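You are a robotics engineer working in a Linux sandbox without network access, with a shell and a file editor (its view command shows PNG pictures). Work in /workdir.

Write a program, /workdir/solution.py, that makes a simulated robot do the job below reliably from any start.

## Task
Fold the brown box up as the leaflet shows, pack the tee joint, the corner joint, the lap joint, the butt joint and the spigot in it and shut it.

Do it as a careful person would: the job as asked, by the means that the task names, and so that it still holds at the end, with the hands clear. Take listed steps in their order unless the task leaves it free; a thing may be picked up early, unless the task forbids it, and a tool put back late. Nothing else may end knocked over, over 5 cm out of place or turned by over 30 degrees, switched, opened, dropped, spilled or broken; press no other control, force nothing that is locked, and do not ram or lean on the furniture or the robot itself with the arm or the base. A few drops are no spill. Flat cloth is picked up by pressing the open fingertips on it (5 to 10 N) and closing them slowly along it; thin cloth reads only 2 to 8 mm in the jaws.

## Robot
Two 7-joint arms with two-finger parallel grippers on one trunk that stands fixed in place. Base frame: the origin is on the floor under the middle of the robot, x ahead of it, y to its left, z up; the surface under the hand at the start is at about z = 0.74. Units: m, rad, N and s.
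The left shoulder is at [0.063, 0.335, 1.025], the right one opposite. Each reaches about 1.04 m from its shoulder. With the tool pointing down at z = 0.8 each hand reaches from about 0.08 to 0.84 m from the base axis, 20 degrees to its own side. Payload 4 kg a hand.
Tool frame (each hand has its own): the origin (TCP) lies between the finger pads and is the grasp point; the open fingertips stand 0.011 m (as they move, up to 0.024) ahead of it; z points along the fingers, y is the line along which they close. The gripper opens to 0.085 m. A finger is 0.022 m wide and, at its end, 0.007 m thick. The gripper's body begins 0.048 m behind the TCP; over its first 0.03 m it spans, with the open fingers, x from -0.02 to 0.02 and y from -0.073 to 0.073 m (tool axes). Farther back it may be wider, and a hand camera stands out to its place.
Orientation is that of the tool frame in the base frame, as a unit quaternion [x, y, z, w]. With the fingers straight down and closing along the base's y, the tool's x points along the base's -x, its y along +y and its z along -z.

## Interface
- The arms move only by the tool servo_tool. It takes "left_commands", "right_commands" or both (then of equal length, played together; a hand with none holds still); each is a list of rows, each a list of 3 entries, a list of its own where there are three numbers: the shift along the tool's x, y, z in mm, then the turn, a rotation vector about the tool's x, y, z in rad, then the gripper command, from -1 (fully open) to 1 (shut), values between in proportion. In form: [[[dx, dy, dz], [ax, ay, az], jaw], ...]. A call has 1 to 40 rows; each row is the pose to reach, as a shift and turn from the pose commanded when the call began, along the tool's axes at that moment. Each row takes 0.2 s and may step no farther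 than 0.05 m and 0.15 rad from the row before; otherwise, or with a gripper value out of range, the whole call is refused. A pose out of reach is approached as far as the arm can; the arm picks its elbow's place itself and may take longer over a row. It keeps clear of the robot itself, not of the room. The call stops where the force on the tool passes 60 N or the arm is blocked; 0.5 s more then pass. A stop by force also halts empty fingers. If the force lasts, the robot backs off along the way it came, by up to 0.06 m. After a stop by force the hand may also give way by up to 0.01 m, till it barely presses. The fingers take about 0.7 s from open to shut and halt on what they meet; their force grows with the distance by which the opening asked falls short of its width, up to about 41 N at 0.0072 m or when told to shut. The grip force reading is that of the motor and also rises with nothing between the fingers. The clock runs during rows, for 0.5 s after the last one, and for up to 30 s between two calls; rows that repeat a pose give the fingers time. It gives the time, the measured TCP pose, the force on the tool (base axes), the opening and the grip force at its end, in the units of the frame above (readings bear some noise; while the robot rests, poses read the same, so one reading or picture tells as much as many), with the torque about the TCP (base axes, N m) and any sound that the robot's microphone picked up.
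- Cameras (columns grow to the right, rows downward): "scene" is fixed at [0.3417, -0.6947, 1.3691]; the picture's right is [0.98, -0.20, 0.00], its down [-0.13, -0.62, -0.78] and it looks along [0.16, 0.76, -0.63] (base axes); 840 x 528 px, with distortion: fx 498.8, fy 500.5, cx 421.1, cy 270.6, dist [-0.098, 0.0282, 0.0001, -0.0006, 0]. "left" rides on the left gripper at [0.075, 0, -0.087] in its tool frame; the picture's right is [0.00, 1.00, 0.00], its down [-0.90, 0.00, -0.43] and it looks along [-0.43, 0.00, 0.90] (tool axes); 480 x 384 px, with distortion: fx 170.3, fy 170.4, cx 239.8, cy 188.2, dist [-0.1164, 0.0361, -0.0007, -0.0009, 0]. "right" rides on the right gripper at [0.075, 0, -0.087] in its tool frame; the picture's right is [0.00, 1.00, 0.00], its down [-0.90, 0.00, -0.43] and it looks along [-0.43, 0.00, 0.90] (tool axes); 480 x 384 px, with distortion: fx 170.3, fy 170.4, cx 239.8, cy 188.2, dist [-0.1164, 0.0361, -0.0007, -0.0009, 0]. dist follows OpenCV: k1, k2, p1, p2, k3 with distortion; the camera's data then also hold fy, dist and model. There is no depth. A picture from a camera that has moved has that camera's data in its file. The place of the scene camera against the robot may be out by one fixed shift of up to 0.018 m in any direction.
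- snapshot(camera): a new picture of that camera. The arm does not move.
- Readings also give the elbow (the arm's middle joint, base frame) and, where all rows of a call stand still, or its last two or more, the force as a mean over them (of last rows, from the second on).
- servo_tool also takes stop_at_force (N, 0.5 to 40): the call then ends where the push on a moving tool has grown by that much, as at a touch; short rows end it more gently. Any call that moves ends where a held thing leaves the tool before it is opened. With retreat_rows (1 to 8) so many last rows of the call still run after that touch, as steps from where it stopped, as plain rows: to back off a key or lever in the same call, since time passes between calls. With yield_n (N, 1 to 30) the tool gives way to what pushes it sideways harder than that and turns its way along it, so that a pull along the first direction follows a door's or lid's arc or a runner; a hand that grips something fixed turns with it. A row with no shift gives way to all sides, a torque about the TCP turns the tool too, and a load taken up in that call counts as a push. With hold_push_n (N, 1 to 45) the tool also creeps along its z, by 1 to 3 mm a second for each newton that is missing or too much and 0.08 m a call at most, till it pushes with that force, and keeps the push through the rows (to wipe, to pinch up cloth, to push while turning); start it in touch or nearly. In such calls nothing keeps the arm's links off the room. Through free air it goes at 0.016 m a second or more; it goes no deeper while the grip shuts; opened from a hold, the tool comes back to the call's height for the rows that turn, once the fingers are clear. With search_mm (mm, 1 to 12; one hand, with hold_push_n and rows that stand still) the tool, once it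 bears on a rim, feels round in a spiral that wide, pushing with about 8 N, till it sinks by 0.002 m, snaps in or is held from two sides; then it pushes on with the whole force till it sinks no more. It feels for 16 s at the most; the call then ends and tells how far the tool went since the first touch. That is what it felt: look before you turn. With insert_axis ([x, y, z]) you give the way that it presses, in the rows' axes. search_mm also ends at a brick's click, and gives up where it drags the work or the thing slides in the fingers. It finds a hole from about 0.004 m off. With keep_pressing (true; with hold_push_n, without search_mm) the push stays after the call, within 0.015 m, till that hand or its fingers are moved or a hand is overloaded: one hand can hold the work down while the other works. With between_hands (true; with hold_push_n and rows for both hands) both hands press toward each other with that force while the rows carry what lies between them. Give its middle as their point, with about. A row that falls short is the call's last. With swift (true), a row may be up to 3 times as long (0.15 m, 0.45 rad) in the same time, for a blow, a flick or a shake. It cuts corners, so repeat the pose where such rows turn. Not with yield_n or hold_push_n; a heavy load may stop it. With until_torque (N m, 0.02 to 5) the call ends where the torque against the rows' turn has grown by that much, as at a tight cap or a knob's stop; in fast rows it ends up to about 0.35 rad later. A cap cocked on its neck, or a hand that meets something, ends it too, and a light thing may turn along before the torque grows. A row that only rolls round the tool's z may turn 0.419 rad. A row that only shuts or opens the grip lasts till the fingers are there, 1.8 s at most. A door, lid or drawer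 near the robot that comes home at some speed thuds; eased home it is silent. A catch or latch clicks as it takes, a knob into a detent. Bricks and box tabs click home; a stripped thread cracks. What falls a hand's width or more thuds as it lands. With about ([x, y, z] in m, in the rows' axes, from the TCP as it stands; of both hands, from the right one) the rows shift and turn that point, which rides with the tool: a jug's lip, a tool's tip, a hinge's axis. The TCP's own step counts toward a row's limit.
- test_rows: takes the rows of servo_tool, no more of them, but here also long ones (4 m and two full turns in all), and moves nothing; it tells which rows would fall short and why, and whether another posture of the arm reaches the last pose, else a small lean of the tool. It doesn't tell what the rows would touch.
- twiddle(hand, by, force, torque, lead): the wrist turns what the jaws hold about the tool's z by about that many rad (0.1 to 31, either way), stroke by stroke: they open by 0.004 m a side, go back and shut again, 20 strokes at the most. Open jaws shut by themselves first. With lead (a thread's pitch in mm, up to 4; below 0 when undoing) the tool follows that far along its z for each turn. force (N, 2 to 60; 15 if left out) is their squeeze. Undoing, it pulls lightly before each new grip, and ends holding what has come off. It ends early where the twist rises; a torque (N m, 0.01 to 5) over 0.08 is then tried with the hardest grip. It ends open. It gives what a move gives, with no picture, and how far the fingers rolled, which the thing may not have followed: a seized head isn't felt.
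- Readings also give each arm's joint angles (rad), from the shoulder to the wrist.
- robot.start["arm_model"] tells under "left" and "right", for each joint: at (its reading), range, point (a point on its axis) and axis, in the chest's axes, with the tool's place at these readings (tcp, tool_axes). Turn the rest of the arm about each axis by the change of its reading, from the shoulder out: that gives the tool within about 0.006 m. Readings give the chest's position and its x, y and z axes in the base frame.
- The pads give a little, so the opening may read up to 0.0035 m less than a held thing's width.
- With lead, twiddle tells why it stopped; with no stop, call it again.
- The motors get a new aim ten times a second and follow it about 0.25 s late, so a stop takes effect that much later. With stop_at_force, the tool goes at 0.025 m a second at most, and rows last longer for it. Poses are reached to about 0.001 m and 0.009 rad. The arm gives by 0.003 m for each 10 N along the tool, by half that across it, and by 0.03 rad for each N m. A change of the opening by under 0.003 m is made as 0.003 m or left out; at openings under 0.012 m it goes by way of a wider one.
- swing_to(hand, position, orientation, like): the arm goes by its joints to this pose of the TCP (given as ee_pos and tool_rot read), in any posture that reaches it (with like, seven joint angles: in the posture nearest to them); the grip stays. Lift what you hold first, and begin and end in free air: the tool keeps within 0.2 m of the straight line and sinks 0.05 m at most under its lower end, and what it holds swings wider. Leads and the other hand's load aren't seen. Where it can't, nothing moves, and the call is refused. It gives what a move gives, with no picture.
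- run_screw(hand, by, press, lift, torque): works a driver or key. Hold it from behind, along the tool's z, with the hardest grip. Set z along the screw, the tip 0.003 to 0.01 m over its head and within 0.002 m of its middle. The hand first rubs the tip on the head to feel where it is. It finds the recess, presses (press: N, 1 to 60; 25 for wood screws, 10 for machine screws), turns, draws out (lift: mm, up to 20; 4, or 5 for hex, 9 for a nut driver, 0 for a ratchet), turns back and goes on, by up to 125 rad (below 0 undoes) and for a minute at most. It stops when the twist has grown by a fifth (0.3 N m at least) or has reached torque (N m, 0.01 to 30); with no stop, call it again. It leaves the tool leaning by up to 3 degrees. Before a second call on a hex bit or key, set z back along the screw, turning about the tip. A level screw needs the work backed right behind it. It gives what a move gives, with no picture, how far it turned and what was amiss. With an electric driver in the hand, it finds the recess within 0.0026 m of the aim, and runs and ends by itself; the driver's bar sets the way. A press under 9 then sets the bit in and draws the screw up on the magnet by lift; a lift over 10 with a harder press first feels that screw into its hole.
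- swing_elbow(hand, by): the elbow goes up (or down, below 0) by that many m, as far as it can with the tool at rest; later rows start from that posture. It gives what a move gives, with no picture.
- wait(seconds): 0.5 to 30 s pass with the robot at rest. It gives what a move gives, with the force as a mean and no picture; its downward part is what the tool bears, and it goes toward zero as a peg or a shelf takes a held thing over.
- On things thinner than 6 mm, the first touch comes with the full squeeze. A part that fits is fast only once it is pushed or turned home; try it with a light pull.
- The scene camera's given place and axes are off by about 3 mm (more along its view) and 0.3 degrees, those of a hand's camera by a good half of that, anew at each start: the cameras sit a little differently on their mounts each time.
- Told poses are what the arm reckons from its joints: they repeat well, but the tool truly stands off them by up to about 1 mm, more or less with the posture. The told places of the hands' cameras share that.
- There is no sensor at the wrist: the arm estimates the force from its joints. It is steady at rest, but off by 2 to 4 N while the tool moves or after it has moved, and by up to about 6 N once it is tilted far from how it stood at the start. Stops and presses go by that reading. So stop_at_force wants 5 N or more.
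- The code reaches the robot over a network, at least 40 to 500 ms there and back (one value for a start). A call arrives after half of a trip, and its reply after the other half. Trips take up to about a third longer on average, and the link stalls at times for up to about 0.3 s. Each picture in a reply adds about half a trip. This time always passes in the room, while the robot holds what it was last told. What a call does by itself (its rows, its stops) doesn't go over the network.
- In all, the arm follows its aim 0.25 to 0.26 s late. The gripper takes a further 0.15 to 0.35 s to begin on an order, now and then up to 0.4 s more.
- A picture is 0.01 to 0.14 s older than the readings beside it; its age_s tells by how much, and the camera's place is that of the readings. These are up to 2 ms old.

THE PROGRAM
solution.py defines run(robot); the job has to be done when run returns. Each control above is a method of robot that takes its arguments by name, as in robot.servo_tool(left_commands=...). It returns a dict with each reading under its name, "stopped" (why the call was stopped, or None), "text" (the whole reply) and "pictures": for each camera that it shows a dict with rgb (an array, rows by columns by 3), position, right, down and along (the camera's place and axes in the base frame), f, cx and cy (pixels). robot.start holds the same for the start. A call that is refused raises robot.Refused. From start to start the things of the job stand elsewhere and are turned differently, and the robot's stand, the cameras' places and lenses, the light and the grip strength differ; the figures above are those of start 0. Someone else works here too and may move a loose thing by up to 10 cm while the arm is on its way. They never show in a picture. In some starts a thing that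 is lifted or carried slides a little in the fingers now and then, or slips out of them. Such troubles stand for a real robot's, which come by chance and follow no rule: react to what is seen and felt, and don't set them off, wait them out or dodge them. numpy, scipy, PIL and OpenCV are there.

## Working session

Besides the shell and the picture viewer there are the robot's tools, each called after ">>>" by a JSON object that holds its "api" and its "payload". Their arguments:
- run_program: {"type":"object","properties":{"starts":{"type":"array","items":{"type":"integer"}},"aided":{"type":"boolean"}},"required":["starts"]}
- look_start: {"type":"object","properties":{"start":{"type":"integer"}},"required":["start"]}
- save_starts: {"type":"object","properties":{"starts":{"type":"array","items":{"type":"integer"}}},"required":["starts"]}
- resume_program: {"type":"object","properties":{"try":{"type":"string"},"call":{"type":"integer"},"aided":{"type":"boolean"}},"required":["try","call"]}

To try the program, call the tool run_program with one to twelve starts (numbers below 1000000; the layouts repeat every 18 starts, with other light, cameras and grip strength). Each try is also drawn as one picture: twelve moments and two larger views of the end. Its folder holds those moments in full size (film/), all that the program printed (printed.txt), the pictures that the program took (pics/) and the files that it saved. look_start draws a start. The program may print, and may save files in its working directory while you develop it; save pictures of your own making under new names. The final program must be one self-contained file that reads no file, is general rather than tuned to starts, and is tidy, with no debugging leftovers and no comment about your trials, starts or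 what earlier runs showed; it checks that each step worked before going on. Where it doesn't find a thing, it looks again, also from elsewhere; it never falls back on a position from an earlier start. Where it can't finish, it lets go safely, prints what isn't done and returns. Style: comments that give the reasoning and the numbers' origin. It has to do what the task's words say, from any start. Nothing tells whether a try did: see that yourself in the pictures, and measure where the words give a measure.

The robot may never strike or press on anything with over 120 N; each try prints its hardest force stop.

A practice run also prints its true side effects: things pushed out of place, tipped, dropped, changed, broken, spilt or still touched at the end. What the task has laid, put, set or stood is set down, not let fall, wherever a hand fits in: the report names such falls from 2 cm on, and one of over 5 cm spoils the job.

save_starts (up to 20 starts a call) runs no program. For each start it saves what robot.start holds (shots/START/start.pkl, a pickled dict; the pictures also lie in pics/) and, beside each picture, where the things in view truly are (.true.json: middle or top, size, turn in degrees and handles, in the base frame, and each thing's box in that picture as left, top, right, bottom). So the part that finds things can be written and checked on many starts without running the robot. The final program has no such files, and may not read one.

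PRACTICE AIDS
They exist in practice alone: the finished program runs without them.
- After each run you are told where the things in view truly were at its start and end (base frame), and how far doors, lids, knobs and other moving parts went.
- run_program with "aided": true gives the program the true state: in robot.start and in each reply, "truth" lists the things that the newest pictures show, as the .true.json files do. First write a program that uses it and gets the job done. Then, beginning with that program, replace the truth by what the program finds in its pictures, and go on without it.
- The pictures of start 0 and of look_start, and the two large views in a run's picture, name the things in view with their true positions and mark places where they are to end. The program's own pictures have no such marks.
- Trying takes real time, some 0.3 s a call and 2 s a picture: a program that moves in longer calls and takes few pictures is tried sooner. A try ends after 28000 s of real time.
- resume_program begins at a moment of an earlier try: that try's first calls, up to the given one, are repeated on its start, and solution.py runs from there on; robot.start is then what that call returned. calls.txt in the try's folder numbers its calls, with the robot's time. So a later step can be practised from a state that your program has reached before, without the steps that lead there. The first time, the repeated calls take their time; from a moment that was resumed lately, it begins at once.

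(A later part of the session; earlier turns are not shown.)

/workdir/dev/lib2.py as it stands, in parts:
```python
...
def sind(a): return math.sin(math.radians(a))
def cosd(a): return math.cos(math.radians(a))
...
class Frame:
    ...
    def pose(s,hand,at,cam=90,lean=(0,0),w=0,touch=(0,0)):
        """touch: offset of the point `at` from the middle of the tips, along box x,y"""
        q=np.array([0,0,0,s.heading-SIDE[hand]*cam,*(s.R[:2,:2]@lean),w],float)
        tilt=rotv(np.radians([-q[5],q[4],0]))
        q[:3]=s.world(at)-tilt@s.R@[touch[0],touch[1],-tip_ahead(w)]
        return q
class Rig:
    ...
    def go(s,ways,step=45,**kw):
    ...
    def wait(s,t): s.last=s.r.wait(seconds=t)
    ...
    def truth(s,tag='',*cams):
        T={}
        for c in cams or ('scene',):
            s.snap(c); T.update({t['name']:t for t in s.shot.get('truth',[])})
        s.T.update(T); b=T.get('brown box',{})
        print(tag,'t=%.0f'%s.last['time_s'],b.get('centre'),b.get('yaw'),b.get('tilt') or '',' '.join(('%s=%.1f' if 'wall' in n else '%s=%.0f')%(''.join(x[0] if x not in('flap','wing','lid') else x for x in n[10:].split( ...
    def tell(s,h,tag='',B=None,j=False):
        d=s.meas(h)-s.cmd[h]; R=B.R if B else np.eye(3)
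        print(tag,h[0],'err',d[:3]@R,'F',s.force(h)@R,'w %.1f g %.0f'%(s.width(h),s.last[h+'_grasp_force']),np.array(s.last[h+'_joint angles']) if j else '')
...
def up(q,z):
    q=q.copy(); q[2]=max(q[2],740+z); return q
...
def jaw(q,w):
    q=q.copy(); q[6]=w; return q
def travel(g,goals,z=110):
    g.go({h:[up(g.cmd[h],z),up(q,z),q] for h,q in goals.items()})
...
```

>>> {"api": "resume_program", "payload": {"try": "034_start0", "call": 141, "aided": true}}

```text
start 0: the program ran to its end; ended at 435 s after 50 calls; force stops 0; side effects: none; picture: runs/035_start0/film.png
truly, at the start (base frame, m): brown box middle [0.466, 0.001, 0.741], turned -76.0 degrees; tee joint middle [0.466, 0.426, 0.75], turned 27.0 degrees; brown box inside top [0.468, 0.001, 0.743], turned -76.0 degrees; corner joint middle [0.557, 0.215, 0.75], turned -56.0 degrees; lap joint middle [0.472, 0.324, 0.748], turned 4.0 degrees; butt joint middle [0.445, -0.354, 0.747], turned -83.0 degrees; spigot middle [0.453, -0.209, 0.75], turned -157.0 degrees; brown box right side middle [0.497, -0.121, 0.741], turned to 0.0 degrees (shut 90.0, open 0.0); brown box right back ear middle [0.589, -0.097, 0.741], turned to 0.0 degrees (shut 90.0, open 0.0); brown box right front ear middle [0.402, -0.145, 0.741], turned to -0.0 degrees (shut 90.0, open 0.0); brown box back wall middle [0.559, 0.024, 0.741], turned to -0.0 degrees (shut 90.0, open 0.0); brown box right lid wing middle [0.678, -0.064, 0.741], turned to 0.0 degrees (shut 90.0, open 0.0); brown box front wall middle [0.373, -0.023, 0.741], turned to -0.0 degrees (shut 90.0, open 0.0); brown box wall top middle [0.347, -0.029, 0.741], turned to -0.0 degrees (shut 90.0, open 0.0); brown box lid middle [0.647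, 0.046, 0.741], turned to -0.0 degrees (shut 90.0, open 0.0); brown box inner wall middle [0.321, -0.036, 0.741], turned to -0.0 degrees (shut 90.0, open 0.0)
truly, at the end (base frame, m): brown box middle [0.384, 0.001, 0.741], turned -90.0 degrees; tee joint middle [0.36, -0.003, 0.753], turned -91.0 degrees; brown box inside top [0.386, 0.001, 0.743], turned -90.0 degrees; corner joint middle [0.358, 0.064, 0.753], turned -179.0 degrees; lap joint middle [0.471, 0.322, 0.748], turned 3.0 degrees; butt joint middle [0.36, -0.053, 0.75], turned -91.0 degrees; spigot middle [0.416, -0.039, 0.753], turned -90.0 degrees; brown box left side middle [0.384, 0.102, 0.766], turned to 91.5 degrees (shut 90.0, open 0.0); brown box right side middle [0.385, -0.1, 0.766], turned to 91.5 degrees (shut 90.0, open 0.0); brown box left back ear middle [0.453, 0.075, 0.765], turned to 88.3 degrees (shut 90.0, open 0.0); brown box right back ear middle [0.452, -0.073, 0.765], turned to 91.7 degrees (shut 90.0, open 0.0); brown box wall top middle [0.316, 0.001, 0.79], turned to 88.9 degrees (shut 90.0, open 0.0); brown box left lid wing middle [0.567, 0.096, 0.781], turned to 100.4 degrees (shut 90.0, open 0.0); brown box inner wall middle [0.319, 0.001, 0.766], turned to 90.2 degrees (shut 90.0, open 0.0); brown box front wall middle [0.312, 0.001, 0.766], turned to 89.4 degrees (shut 90.0, open 0.0); brown box right lid wing middle [0.568, -0.093, 0.781], turned to 98.2 degrees (shut 90.0, open 0.0)
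truly, parts that move: brown box right side turns from 90 (shut) to 0 (open) degrees: 0 at the start, 0 to 91.6 on the way, 91.5 at the end; brown box right back ear turns from 90 (shut) to 0 (open) degrees: 0 at the start, 0 to 91.8 on the way, 91.7 at the end; brown box right front ear turns from 90 (shut) to 0 (open) degrees: -0 at the start, -0 to -0 on the way, -0 at the end; brown box back wall turns from 90 (shut) to 0 (open) degrees: -0 at the start, -0.2 to 11.2 on the way, 11.1 at the end; brown box right lid wing turns from 90 (shut) to 0 (open) degrees: 0 at the start, 0 to 165 on the way, 98.2 at the end; brown box front wall turns from 90 (shut) to 0 (open) degrees: -0 at the start, -0 to 90.3 on the way, 89.4 at the end; brown box wall top turns from 90 (shut) to 0 (open) degrees: -0 at the start, -0 to 93.4 on the way, 88.9 at the end; brown box lid turns from 90 (shut) to 0 (open) degrees: -0 at the start, -3 to 12.2 on the way, -0.3 at the end
start t=304 [0.384, 0.0, 0.742] -90.0  llidwing=100 rlidwing=98 lidflap=86 rbe=92 lbe=88 ls=92 rs=92
pinch r err [-0.5  0.  -0.9] F [-0.8  1.6  0.3] w 3.3 g 36 
pinch l err [ 0.7 -0.3  1. ] F [-0.2 -0.6 -0.5] w 9.6 g 41 
raised r err [ 0.1  1.4 -0.2] F [-1.1  3.9 -0.5] w 3.3 g 36 
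raised t=315 [0.384, 0.001, 0.744] -90.0 1 wt=90.6 iw=90.0 fw=90.3 lidflap=64 lid=12 ls=92 rlidwing=98 rs=92 llidwing=100
rest t=318 [0.384, 0.001, 0.742] -90.0  wt=90.5 iw=90.1 fw=89.5 ls=92 lidflap=81 rs=92 rlidwing=98 lbe=88
up r err [ 0.2 -0.   0.6] F [-0.4  1.5  0.8] w 0.0 g 32 
up t=324 [0.384, 0.001, 0.742] -90.0  wt=90.5 iw=90.1 fw=89.5 ls=92 rs=92 lbe=88 rbe=92 bw=11.2 rlidwing=98
rest t=336 [0.384, 0.001, 0.742] -90.0  wt=90.4 iw=90.1 fw=89.5 ls=92 rs=92 lbe=88 rbe=92 bw=11.2 lidflap=86
grip r err [ 0.6  0.5 -0.3] F [ 1.3  0.2 -0.1] w 32.1 g 41 
weight r err [ 0.5 -0.4  0. ] F [-0.2 -0.5 -1.7] w 32.1 g 41 
set r err [-0.5  0.   0.3] F [-0.7  0.9 -2.1] w 32.1 g 41 
grip r err [ 0.3  0.5 -1.2] F [ 2.7 -0.1  1.6] w 38.1 g 40 
weight r err [ 0.3  0.8 -0.1] F [ 2.2 -2.9 -0.5] w 38.1 g 40 
set r err [-0.7  0.3 -0.2] F [-2.4  0.4 -1.3] w 38.1 g 40 
grip l err [-1.9  0.3  1.8] F [-1.3  0.6  1.5] w 39.9 g 40 
weight l err [-2.4 -0.3  1.5] F [-0.7 -0.7 -1.7] w 39.9 g 40 
set l err [ 0.9 -0.4  1.7] F [ 0.1 -0.1  2.9] w 39.9 g 41 
grip l err [0.2 1.5 3.8] F [0.8 1.6 5.7] w 4.8 g 38 
weight l err [-1.5  0.6  0.5] F [-0.7  0.4 -1.2] w 4.8 g 38 
set l err [ 0.2 -0.5  3.9] F [ 0.2 -0.8  7.7] w 4.8 g 38 
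grip l err [-1.5  0.4  1.5] F [-1.5  0.1 -0.3] w 39.9 g 41 
STOP stopped in row 2 (left hand): the held thing left the tool; the commanded pose i
weight l err [0. 0. 0.] F [-0.5 -0.8  0.4] w 29.7 g 0 
set l err [-0.3 -0.6 -0.4] F [-1.5  0.1  1.9] w 0.0 g 31 
packed t=435 [0.384, 0.001, 0.741] -90.0  ls=92 rs=92 lbe=88 rbe=92 wt=88.9 llidwing=100 iw=90.2 fw=89.4 rlidwing=98
```

View /workdir/runs/035_start0/film.png

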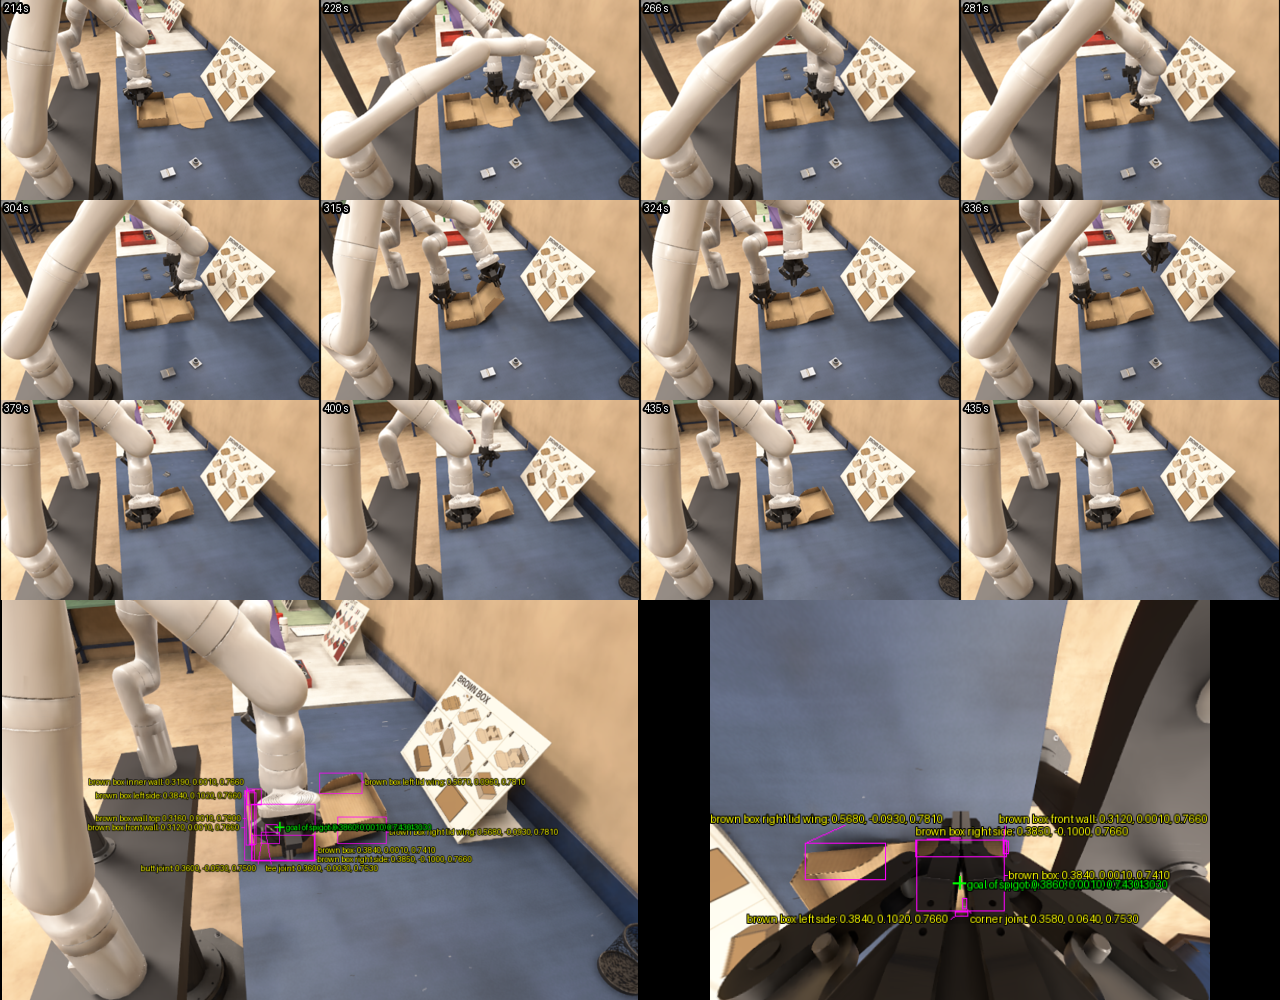

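```bash
cd /workdir/dev; tail -1 ../runs/035_start0/calls.txt; cat > e14.py <<'EOF'
def lid_pt(bw,ld,r,off=0):
    y=71.7+48*cosd(bw)+r*cosd(bw+ld)+off*sind(bw+ld); z=1.5+48*sind(bw)+r*sind(bw+ld)-off*cosd(bw+ld)
    return y,z
def run(robot):
    g=Rig(robot); B=Frame(384.3,1,0)
    h='right'; o='left'
    G=lambda z,w: B.pose(o,(-20,-68.4,z),90,w=w)
    def C(a,d=3,below=15):
        y,z=lid_pt(a,0,134.5,1.5); return B.pose(h,(25,y-d,z-below),90,touch=(0,-4.5))
    def Q(bw,ld,r=119,x=25): return B.pose(h,(x,*lid_pt(bw,ld,r,1.5)),90,touch=(0,-4.5))
    travel(g,{o:G(25,30),h:C(11,-12)},110)
    g.go({o:[jaw(G(25,10),0)]*5})
    g.go({h:[C(11,0),C(12,4)]+[C(a) for a in range(15,91,5)]},step=20); g.tell(h,'up',B); g.truth('up','scene',h)
    g.go({h:[Q(91,a) for a in range(0,31,5)]}); g.tell(h,'30',B); g.truth('30','scene')
    g.go({o:[jaw(G(25,10),30)]*3+[G(60,30),B.pose(o,(-110,-110,70),90),B.pose(o,(-60,-110,60),-180)]})
    g.go({h:[Q(90,a) for a in range(35,68,4)]}); g.tell(h,'67',B); g.truth('67','scene',o)
    S=lambda y,z: B.pose(o,(-60,y,z),-180,(-8,-8),touch=(0,11))
    g.go({o:[S(-85,56),S(-70,55),S(-62,55)]},step=8); g.tell(o,'horn',B); g.truth('horn','scene')
    g.go({h:[Q(89,a) for a in range(69,80,2)]}); g.tell(h,'79',B); g.truth('79','scene')
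    g.go({o:[S(-90,60),S(-120,100)]})
    g.go({h:[Q(90,a) for a in range(81,94,2)]}); g.tell(h,'93',B); g.truth('93','scene',o)
    g.go({h:[up(g.cmd[h],150)]},step=10); g.truth('off','scene',o,h)
    g.wait(10); g.truth('later','scene',o,h)
EOF
cat lib2.py e14.py > ../solution.py
```

```text
191 434.8 s snapshot
```

>>> {"api": "resume_program", "payload": {"try": "035_start0", "call": 191, "aided": true}}

```text
start 0: the program ran to its end; ended at 477 s after 28 calls; force stops 0; side effects: none; picture: runs/036_start0/film.png
truly, at the start (base frame, m): brown box middle [0.466, 0.001, 0.741], turned -76.0 degrees; tee joint middle [0.466, 0.426, 0.75], turned 27.0 degrees; brown box inside top [0.468, 0.001, 0.743], turned -76.0 degrees; corner joint middle [0.557, 0.215, 0.75], turned -56.0 degrees; lap joint middle [0.472, 0.324, 0.748], turned 4.0 degrees; butt joint middle [0.445, -0.354, 0.747], turned -83.0 degrees; spigot middle [0.453, -0.209, 0.75], turned -157.0 degrees; brown box right side middle [0.497, -0.121, 0.741], turned to 0.0 degrees (shut 90.0, open 0.0); brown box right back ear middle [0.589, -0.097, 0.741], turned to 0.0 degrees (shut 90.0, open 0.0); brown box right front ear middle [0.402, -0.145, 0.741], turned to -0.0 degrees (shut 90.0, open 0.0); brown box back wall middle [0.559, 0.024, 0.741], turned to -0.0 degrees (shut 90.0, open 0.0); brown box right lid wing middle [0.678, -0.064, 0.741], turned to 0.0 degrees (shut 90.0, open 0.0); brown box front wall middle [0.373, -0.023, 0.741], turned to -0.0 degrees (shut 90.0, open 0.0); brown box wall top middle [0.347, -0.029, 0.741], turned to -0.0 degrees (shut 90.0, open 0.0); brown box lid middle [0.647, 0.046, 0.741], turned to -0.0 degrees (shut 90.0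, open 0.0); brown box inner wall middle [0.321, -0.036, 0.741], turned to -0.0 degrees (shut 90.0, open 0.0)
truly, at the end (base frame, m): brown box middle [0.384, 0.001, 0.741], turned -90.0 degrees; tee joint middle [0.359, -0.001, 0.753], turned -90.0 degrees; brown box inside top [0.386, 0.001, 0.743], turned -90.0 degrees; corner joint middle [0.561, 0.292, 0.75], turned -70.0 degrees; lap joint middle [0.472, 0.324, 0.748], turned 4.0 degrees; butt joint middle [0.36, -0.052, 0.75], turned -90.0 degrees; spigot middle [0.416, -0.039, 0.753], turned -90.0 degrees; brown box wall top middle [0.316, 0.001, 0.79], turned to 88.9 degrees (shut 90.0, open 0.0); brown box inner wall middle [0.319, 0.001, 0.766], turned to 90.2 degrees (shut 90.0, open 0.0); brown box front wall middle [0.312, 0.001, 0.766], turned to 89.4 degrees (shut 90.0, open 0.0); brown box right side middle [0.385, -0.1, 0.766], turned to 91.5 degrees (shut 90.0, open 0.0); brown box right back ear middle [0.452, -0.073, 0.765], turned to 91.7 degrees (shut 90.0, open 0.0); brown box left side middle [0.384, 0.102, 0.766], turned to 91.5 degrees (shut 90.0, open 0.0); brown box left back ear middle [0.453, 0.075, 0.765], turned to 88.3 degrees (shut 90.0, open 0.0); brown box back wall middle [0.479, 0.001, 0.746], turned to 11.1 degrees (shut 90.0, open 0.0); brown box right lid wing middle [0.568, -0.093, 0.781], turned to 98.2 degrees (shut 90.0, open 0.0)
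truly, parts that move: brown box right side turns from 90 (shut) to 0 (open) degrees: 0 at the start, 0 to 91.5 on the way, 91.5 at the end; brown box right back ear turns from 90 (shut) to 0 (open) degrees: 0 at the start, 0 to 91.7 on the way, 91.7 at the end; brown box right front ear turns from 90 (shut) to 0 (open) degrees: -0 at the start, -0 to -0 on the way, -0 at the end; brown box back wall turns from 90 (shut) to 0 (open) degrees: -0 at the start, -0.1 to 11.2 on the way, 11.1 at the end; brown box right lid wing turns from 90 (shut) to 0 (open) degrees: 0 at the start, 0 to 98.3 on the way, 98.2 at the end; brown box front wall turns from 90 (shut) to 0 (open) degrees: -0 at the start, -0 to 90.3 on the way, 89.4 at the end; brown box wall top turns from 90 (shut) to 0 (open) degrees: -0 at the start, -0 to 91.1 on the way, 88.9 at the end; brown box lid turns from 90 (shut) to 0 (open) degrees: -0 at the start, -3 to 12.2 on the way, -0.3 at the end
EXTRA {'left hand out of reach, approached as far as the arm can': 'row 9 (row 9: joint 6, 7 at its end (1 is at the shoulder); short by 0.005 m and 0.07 rad)'}
up r err [ 0.5 -0.4 66.4] F [0.4 0.8 0.7] w 0.0 g 31 
up t=446 [0.384, 0.001, 0.741] -90.0  ls=92 lbe=88 rbe=92 rlidwing=98 wt=88.9 bw=11.1 rs=92 lidflap=86
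30 r err [ 0.1 -0.3 66.9] F [-0.1  1.6  1.8] w 0.0 g 32 
30 t=448 [0.384, 0.001, 0.741] -90.0  ls=92 wt=88.9 rbe=92 rs=92 iw=90.2 fw=89.4 lbe=88 bw=11.1 rlidwing=98
EXTRA {'left hand out of reach, approached as far as the arm can': 'row 4 (row 4: joint 6, 7 at its end (1 is at the shoulder); short by 0.022 m and 0.0 rad)'}
EXTRA {'right hand out of reach, approached as far as the arm can': 'row 9 (row 9: the arm would meet the other arm; short by 0.004 m and 0.0 rad)'}
67 r err [ 0.7  1.9 70.4] F [-0.6  1.6  2.1] w 0.0 g 32 
67 t=454 [0.384, 0.001, 0.741] -90.0  wt=88.9 iw=90.2 fw=89.4 rs=92 rbe=92 ls=92 lbe=88 bw=11.1 rlidwing=98
horn l err [-186.4   80.7  120. ] F [-0.3 -0.2  0.9] w 0.0 g 32 
horn t=456 [0.384, 0.001, 0.741] -90.0  wt=88.9 iw=90.2 fw=89.4 rs=92 rbe=92 ls=92 lbe=88 bw=11.1 rlidwing=98
79 r err [ 0.3  1.7 70.2] F [-1.6  1.3  0.1] w 0.0 g 31 
79 t=458 [0.384, 0.001, 0.741] -90.0  wt=88.9 iw=90.2 fw=89.4 rs=92 rbe=92 ls=92 lbe=88 bw=11.1 rlidwing=98
93 r err [-0.1  1.5 71.5] F [-1.   1.7 -0.1] w 0.0 g 31 
93 t=463 [0.384, 0.001, 0.741] -90.0  wt=88.9 iw=90.2 fw=89.4 rs=92 rbe=92 ls=92 lbe=88 bw=11.1
off t=465 [0.384, 0.001, 0.741] -90.0  wt=88.9 iw=90.2 fw=89.4 rs=92 rbe=92 ls=92 lbe=88 bw=11.1 rlidwing=98
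later t=477 [0.384, 0.001, 0.741] -90.0  wt=88.9 iw=90.2 fw=89.4 rs=92 rbe=92 ls=92 lbe=88 bw=11.1 rlidwing=98
```

```bash
cd /workdir; ls; ls dev; ls runs | tail -8; cat dev/lib2.py
```

```text
dev
pics
runs
shots
solution.py
start0
e1.py
e10.py
e11.py
e12.py
e13.py
e14.py
e2.py
e3.py
e4.py
e5.py
e6.py
e7.py
e8.py
e9.py
handview.py
lib0.py
lib1.py
lib2.py
orthoall.py
poses.json
util.py
029_start0
030_start0
031_start0
032_start0
033_start0
034_start0
035_start0
036_start0
import math, time
import numpy as np, cv2
from scipy.spatial.transform import Rotation as Rot
np.set_printoptions(suppress=True, precision=1, linewidth=200)
SIDE={'right':1,'left':-1}; OTHER={'right':'left','left':'right'}
def sind(a): return math.sin(math.radians(a))
def cosd(a): return math.cos(math.radians(a))
def rotv(v): return Rot.from_rotvec(v).as_matrix()
def rz(deg): return rotv([0,0,math.radians(deg)])
def tip_ahead(w):
    y=37-(85.4-w)/2
    return math.sqrt(57.5**2-y*y)-33.4
def jaw_for(w): return float(np.clip(1-2*w/85,-1,1))
def axes(q): return rotv(np.radians([-q[5],q[4],0]))@rz(q[3])@np.diag([1.,-1,-1])
class Frame:
    def __init__(s,x,y,heading,z=740.):
        s.o=np.array([x,y,z],float); s.heading=heading; s.R=rz(heading-90)
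    def world(s,p): return s.o+np.asarray(p,float)@s.R.T
    def local(s,p): return (np.asarray(p,float)-s.o)@s.R
    def pose(s,hand,at,cam=90,lean=(0,0),w=0,touch=(0,0)):
        """touch: offset of the point `at` from the middle of the tips, along box x,y"""
        q=np.array([0,0,0,s.heading-SIDE[hand]*cam,*(s.R[:2,:2]@lean),w],float)
        tilt=rotv(np.radians([-q[5],q[4],0]))
        q[:3]=s.world(at)-tilt@s.R@[touch[0],touch[1],-tip_ahead(w)]
        return q
class Rig:
    def __init__(s,robot):
        s.r=robot; s.last=robot.start; s.cmd={}; s.shot={}; s.T={}
        if 'left_ee_pos' not in s.last: s.last=robot.wait(seconds=0.5)
        for h in SIDE:
            s.cmd[h]=np.array([0,0,0,SIDE[h]*38,0,0,s.last[h+'_gripper_width']*1000])
            s.cmd[h]=s.meas(h)
            if s.cmd[h][6]<1: s.cmd[h][6]=0
    def meas(s,h):
        R=Rot.from_quat(s.last[h+'_tool_rot']).as_matrix()
        up=-R[:,2]; t=math.degrees(math.acos(min(1,up[2]))); lean=up[:2]*t/max(1e-9,math.hypot(*up[:2]))
        x=rotv(np.radians([-lean[1],lean[0],0])).T@R[:,0]
        yaw=math.degrees(math.atan2(x[1],x[0])); yaw+=360*round((s.cmd[h][3]-yaw)/360)
        return np.array([*(np.array(s.last[h+'_ee_pos'])*1000),yaw,*lean,s.cmd[h][6]])
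    def force(s,h): return np.array(s.last[h+'_contact_force'])
    def width(s,h): return s.last[h+'_gripper_width']*1000
    def dense(s,h,way,step):
        q0=s.cmd[h]; out=[]
        for q in way:
            d=q-q0
            n=max(1,math.ceil(np.linalg.norm(d[:3])/step-1e-6),math.ceil(np.linalg.norm(d[3:6])/8.0-1e-6))
            for k in range(1,n+1): out.append(np.r_[(q0+d*k/n)[:6],q[6]])
            q0=q
        return out
    def go(s,ways,step=45,**kw):
        ways={h:s.dense(h,w,step) for h,w in ways.items()}
        n=max(map(len,ways.values()))
        for w in ways.values(): w+= [w[-1]]*(n-len(w))
        i=0
        while i<n:
            args={}
            for h,way in ways.items():
                q0=s.cmd[h]; R0=axes(q0)
                args[h+'_commands']=[[(R0.T@(q-q0)[:3]).tolist(),Rot.from_matrix(R0.T@axes(q)).as_rotvec().tolist(),jaw_for(q[6])] for q in way[i:i+40]]
            s.last=s.r.servo_tool(**args,**kw)
            extra={k for k in s.last if k not in KNOWN and not k.startswith('stopped') and 'mean' not in k and k!='stops so far'}
            if extra: print('EXTRA',{k:s.last[k] for k in extra})
            for line in s.last['text'].splitlines():
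                if any(k in line for k in ('sound','click','hear','thud')): print('TEXT',line[:200])
            for h,way in ways.items():
                s.cmd[h]=way[i:i+40][-1]
                if s.last['stopped']: s.cmd[h]=s.meas(h)
            if s.last['stopped']:
                print('STOP',s.last['stopped'][:80])
                if 'held thing' in s.last['stopped']:
                    k=i+int(s.last['stopped'].split()[3])
                    if k<n: return s.go({h:w[k:] for h,w in ways.items()},50,**kw)
                break
            i+=40
        return s.last
    def swing(s,h,q,like):
        s.last=s.r.swing_to(hand=h,position=(q[:3]/1000).tolist(),orientation=Rot.from_matrix(axes(q)).as_quat().tolist(),like=like)
        s.cmd[h]=np.r_[q[:6],s.cmd[h][6]]
    def sync(s,h):
        s.cmd[h]=s.meas(h)
    def wait(s,t): s.last=s.r.wait(seconds=t)
    def snap(s,c):
        s.shot=s.r.snapshot(camera=c); return s.shot['pictures'][c]
    def truth(s,tag='',*cams):
        T={}
        for c in cams or ('scene',):
            s.snap(c); T.update({t['name']:t for t in s.shot.get('truth',[])})
        s.T.update(T); b=T.get('brown box',{})
        print(tag,'t=%.0f'%s.last['time_s'],b.get('centre'),b.get('yaw'),b.get('tilt') or '',' '.join(('%s=%.1f' if 'wall' in n else '%s=%.0f')%(''.join(x[0] if x not in('flap','wing','lid') else x for x in n[10:].split()),t['now']) for n,t in T.items() if abs(t.get('now',0))>0.9))
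    def tell(s,h,tag='',B=None,j=False):
        d=s.meas(h)-s.cmd[h]; R=B.R if B else np.eye(3)
        print(tag,h[0],'err',d[:3]@R,'F',s.force(h)@R,'w %.1f g %.0f'%(s.width(h),s.last[h+'_grasp_force']),np.array(s.last[h+'_joint angles']) if j else '')
KNOWN={'stopped','text','time_s','truth','pictures','chest position','chest axes'}|{h+k for h in SIDE for k in ('_ee_pos','_tool_rot','_contact_force','_ft_torque','_gripper_width','_grasp_force','_joint angles','_elbow'," joints allow a turn about the tool's z of")}
def up(q,z):
    q=q.copy(); q[2]=max(q[2],740+z); return q
def down(q,d):
    q=q.copy(); q[2]-=d; return q
def jaw(q,w):
    q=q.copy(); q[6]=w; return q
def travel(g,goals,z=110):
    g.go({h:[up(g.cmd[h],z),up(q,z),q] for h,q in goals.items()})
def holder(B,h,at,lean=18,z=3):
    s=SIDE[h]
    return B.pose(h,(*at,z),90,(s*lean,0),0,(s*11,0))
def home(g):
    for h in SIDE:
        s=SIDE[h]
        g.swing(h,np.array([430,-s*220,1000,s*90,0,0,0.]),[-0.2,0.55,-0.85,1.5,0.42,1.3,0.9])
def pick_place(g,h,p,yaw,to,width=40):
    s=SIDE[h]
    yaw=(yaw+90)%180-90+0
    P=lambda xy,z,w:np.array([*xy,740+z+tip_ahead(width),yaw,0,0,w],float)
    travel(g,{h:P(p,70,70)},z=120); g.snap(h)
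    g.go({h:[P(p,15,62),P(p,2,62)]},step=25)
    g.go({h:[P(p,2,0)]}); g.tell(h,'grip')
    g.go({h:[P(p,50,0),P(to,50,0),P(to,10,0),P(to,2,0)]}); g.tell(h,'set')
    g.go({h:[P(to,2,60)]})
    g.go({h:[P(to,100,60)]})
def clamp_move(g,B,B2):
    def Q(F,h,x,z): return F.pose(h,(SIDE[h]*x,0,z),-90,touch=(-SIDE[h]*11,0))
    travel(g,{h:Q(B,h,158,8) for h in SIDE})
    g.go({h:[Q(B,h,158,-1.5),Q(B,h,145.5,-1.5)] for h in SIDE},step=6)
    for h in SIDE: g.tell(h,'clamp',B,True)
    n=int(max(np.linalg.norm(B2.o-B.o)/12,abs(B2.heading-B.heading)/3))+1
    Fs=[Frame(*(B.o+(B2.o-B.o)*k/n)[:2],B.heading+(B2.heading-B.heading)*k/n) for k in range(1,n+1)]
    g.go({h:[Q(F,h,145.5,-1.5) for F in Fs] for h in SIDE})
    for h in SIDE: g.tell(h,'moved',B2)
    g.go({h:[Q(B2,h,149,-0.5),Q(B2,h,156,1),Q(B2,h,160,100)] for h in SIDE})
class Panel:
    def __init__(s,B,h,hinge,u,L,cam,w=40,lean=8):
        s.B,s.h,s.hinge,s.u,s.L,s.cam,s.w,s.lean=B,h,np.array(hinge,float),np.array(u,float),L,cam,w,lean
    def at(s,x,z,shift=(0,0)):
        return s.B.pose(s.h,(*(s.hinge+s.u*x+shift),z),s.cam,s.u*s.lean,s.w,s.u*s.w/2)
    def arc(s,r,a,shift=(0,0)):
        return s.at(r*cosd(a)+1.5*sind(a),1.5+r*sind(a)-1.5*cosd(a),shift)
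def pressed(h,q,depth,bias=0):
    away=q[:2]-[63,-SIDE[h]*335]; q=down(q,depth); q[:2]+=bias-0.4*depth*away/np.linalg.norm(away); return q
def lift(g,P,hold,inter=15,zmax=24,press=17,z=110):
    h=P.h; o=OTHER[h]; L=P.L
    travel(g,{o:down(hold,-8),h:P.at(L+8,8)},z)
    g.go({o:[hold,pressed(o,hold,press,P.B.R[:2,:2]@P.u*4)],h:[P.at(L+7,3),P.at(L+6,-1.5),P.at(L-inter,-1.5)]},step=6); g.tell(h,'push',P.B)
    g.go({h:[P.at(math.sqrt(L*L-z*z)-inter,z) for z in np.arange(0.5,zmax+1,2.4)]}); g.tell(h,'lifted',P.B); g.tell(o,'hold',P.B)
def retake(P,zmax=24,inter=9):
    L=P.L
    return [P.at(L-8,zmax-4),P.at(L+2,zmax-8),P.at(L+3,1.5),P.at(L-inter/2,1.5),P.at(L-inter,1.5)]
def side(g,B,h,top=162,dwell=12):
    s=SIDE[h]; o=OTHER[h]
    P=Panel(B,h,(s*101.6,0),(s,0),48,0)
    lift(g,P,holder(B,o,(-s*50,0)))
    g.go({h:retake(P)+[P.arc(39,a) for a in range(7,50,7)]+[P.arc(39,a) for a in range(60,top,13)]+[P.arc(39,top)]}); g.tell(h,top,B)
    g.wait(dwell)
    g.go({h:[P.arc(40,a) for a in range(top-20,79,-20)]+[P.arc(42,65),P.arc(70,65)]})
    g.truth('rest',h)
def ear(g,B,h,e):
    s=SIDE[h]
    E=lambda x,y,z=9: B.pose(h,(s*x,e*y,z),90)
    travel(g,{h:E(148,110)},z=75)
    g.go({h:[E(120,111),E(100,112),E(82,111),E(68,104),E(57,90),E(52,72),E(54,54),E(62,40),E(73,32),E(84,29),E(84,29)]},step=20); g.tell(h,'ear',B)
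    g.go({h:[E(70,32),E(55,38,30),E(50,40,70)]})
def ears(g,B):
    for h in ('left','right'):
        if h=='right':
            hold=holder(B,'left',(-30,0))
            travel(g,{'left':down(hold,-8),'right':B.pose('right',(150,-110,90))},z=75); g.go({'left':[down(hold,9)]},step=6)
        for e in (-1,1): ear(g,B,h,e)
def nudge(g,B):
    N=lambda h,x,z=25: B.pose(h,(SIDE[h]*x,0,z),90,touch=(-SIDE[h]*11,0))
    travel(g,{h:N(h,125) for h in SIDE},z=75)
    g.go({h:[N(h,110),N(h,101),N(h,101),N(h,112)] for h in SIDE},step=8)
def front_up(g,B,x=10):
    h='right'
    P=Panel(B,h,(x,-71.7),(0,-1),99.5,90)
    lift(g,P,holder(B,'left',(-20,35))+np.r_[B.R@[0,-5,0],0,0,0,0],inter=10,zmax=55,press=16,z=80)
    g.go({h:[P.at(88,48),P.at(102,36),P.at(103,4),P.at(93,4)]+[P.arc(92,a) for a in range(6,91,7)]}); g.tell(h,'up',B)
def kink(g,B,x=12):
    h='right'
    O=lambda z,w: B.pose(h,(x,-73.2,z),90,(0,0),w,(0,-w/2))
    def G(al,ga,w=0,d=21):
        q=B.pose(h,(x,-71.7-48*cosd(al)-d*cosd(ga),1.5+48*sind(al)+d*sind(ga)),90,(0,ga-90),3 if w==0 else w); q[6]=w; return q
    g.go({h:[O(88,34),O(82,26),O(76,18),O(71,10),O(70.5,6),G(90,90),G(90,90),G(90,90)]}); g.tell(h,'pinched',B)
    g.go({h:[G(90-82*k/12,90+25*k/12) for k in range(1,13)]}); g.tell(h,'swing',B); g.truth('swung',h)
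    g.go({h:[G(20,105),G(30,95),G(35,90),G(35,90,40),G(35,90,40),G(35,90,40,60)]}); g.truth('let go',h)
def roll(g,B):
    h='right'; o='left'
    Q=lambda y,z,l=0: B.pose(h,(52,y,z),90,(6,l))
    g.go({h:[Q(-140,110),Q(-140,55)]})
    g.go({h:[Q(-115,62),Q(-100,70),Q(-82,74),Q(-66,73),Q(-50,66),Q(-40,56),Q(-36,46)]},step=12); g.tell(h,'horiz',B); g.truth('horiz',h)
    if g.force(h)[2]>35 or g.last['stopped']: return
    def S(yp,z,w): return B.pose(o,(-56,yp,z),90,(0,0),w,(0,-w/2))
    g.go({o:[up(g.cmd[o],95),S(-96,72,85),S(-96,50,85),S(-96,20,85),S(-80,20,85),S(-73.5,20,85)]},step=25); g.tell(o,'straddle',B); g.truth('straddle',o)
    g.go({h:[Q(-37,38,4),Q(-41,30,8),Q(-47,24,12),Q(-52,20,15)]},step=6); g.tell(h,'down',B); g.tell(o,'back',B); g.truth('down',o,h)
    if g.force(h)[2]>45 or g.last['stopped']: return
    g.go({o:[S(-73.5,20,w) for w in (70,55,42,32,24,18,14,14)]},step=8); g.tell(o,'14',B); g.truth('14',o)
    g.go({o:[B.pose(o,(-56,-68.4,20),90)]*5}); g.tell(o,'shut',B); g.truth('shut',o)
    g.go({h:[Q(-35,30,10),Q(-35,62),Q(-67,62),Q(-67,54),Q(-67,40)]},step=10); g.tell(h,'top',B); g.truth('top',o)
    g.go({h:[Q(-67,100)],o:[B.pose(o,(-56,-68.4,20),90,w=30)]*4}); g.truth('free','left')
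    if g.width(o)>28: g.go({o:[B.pose(o,(-56,-68.4,100),90,w=30)]})
```

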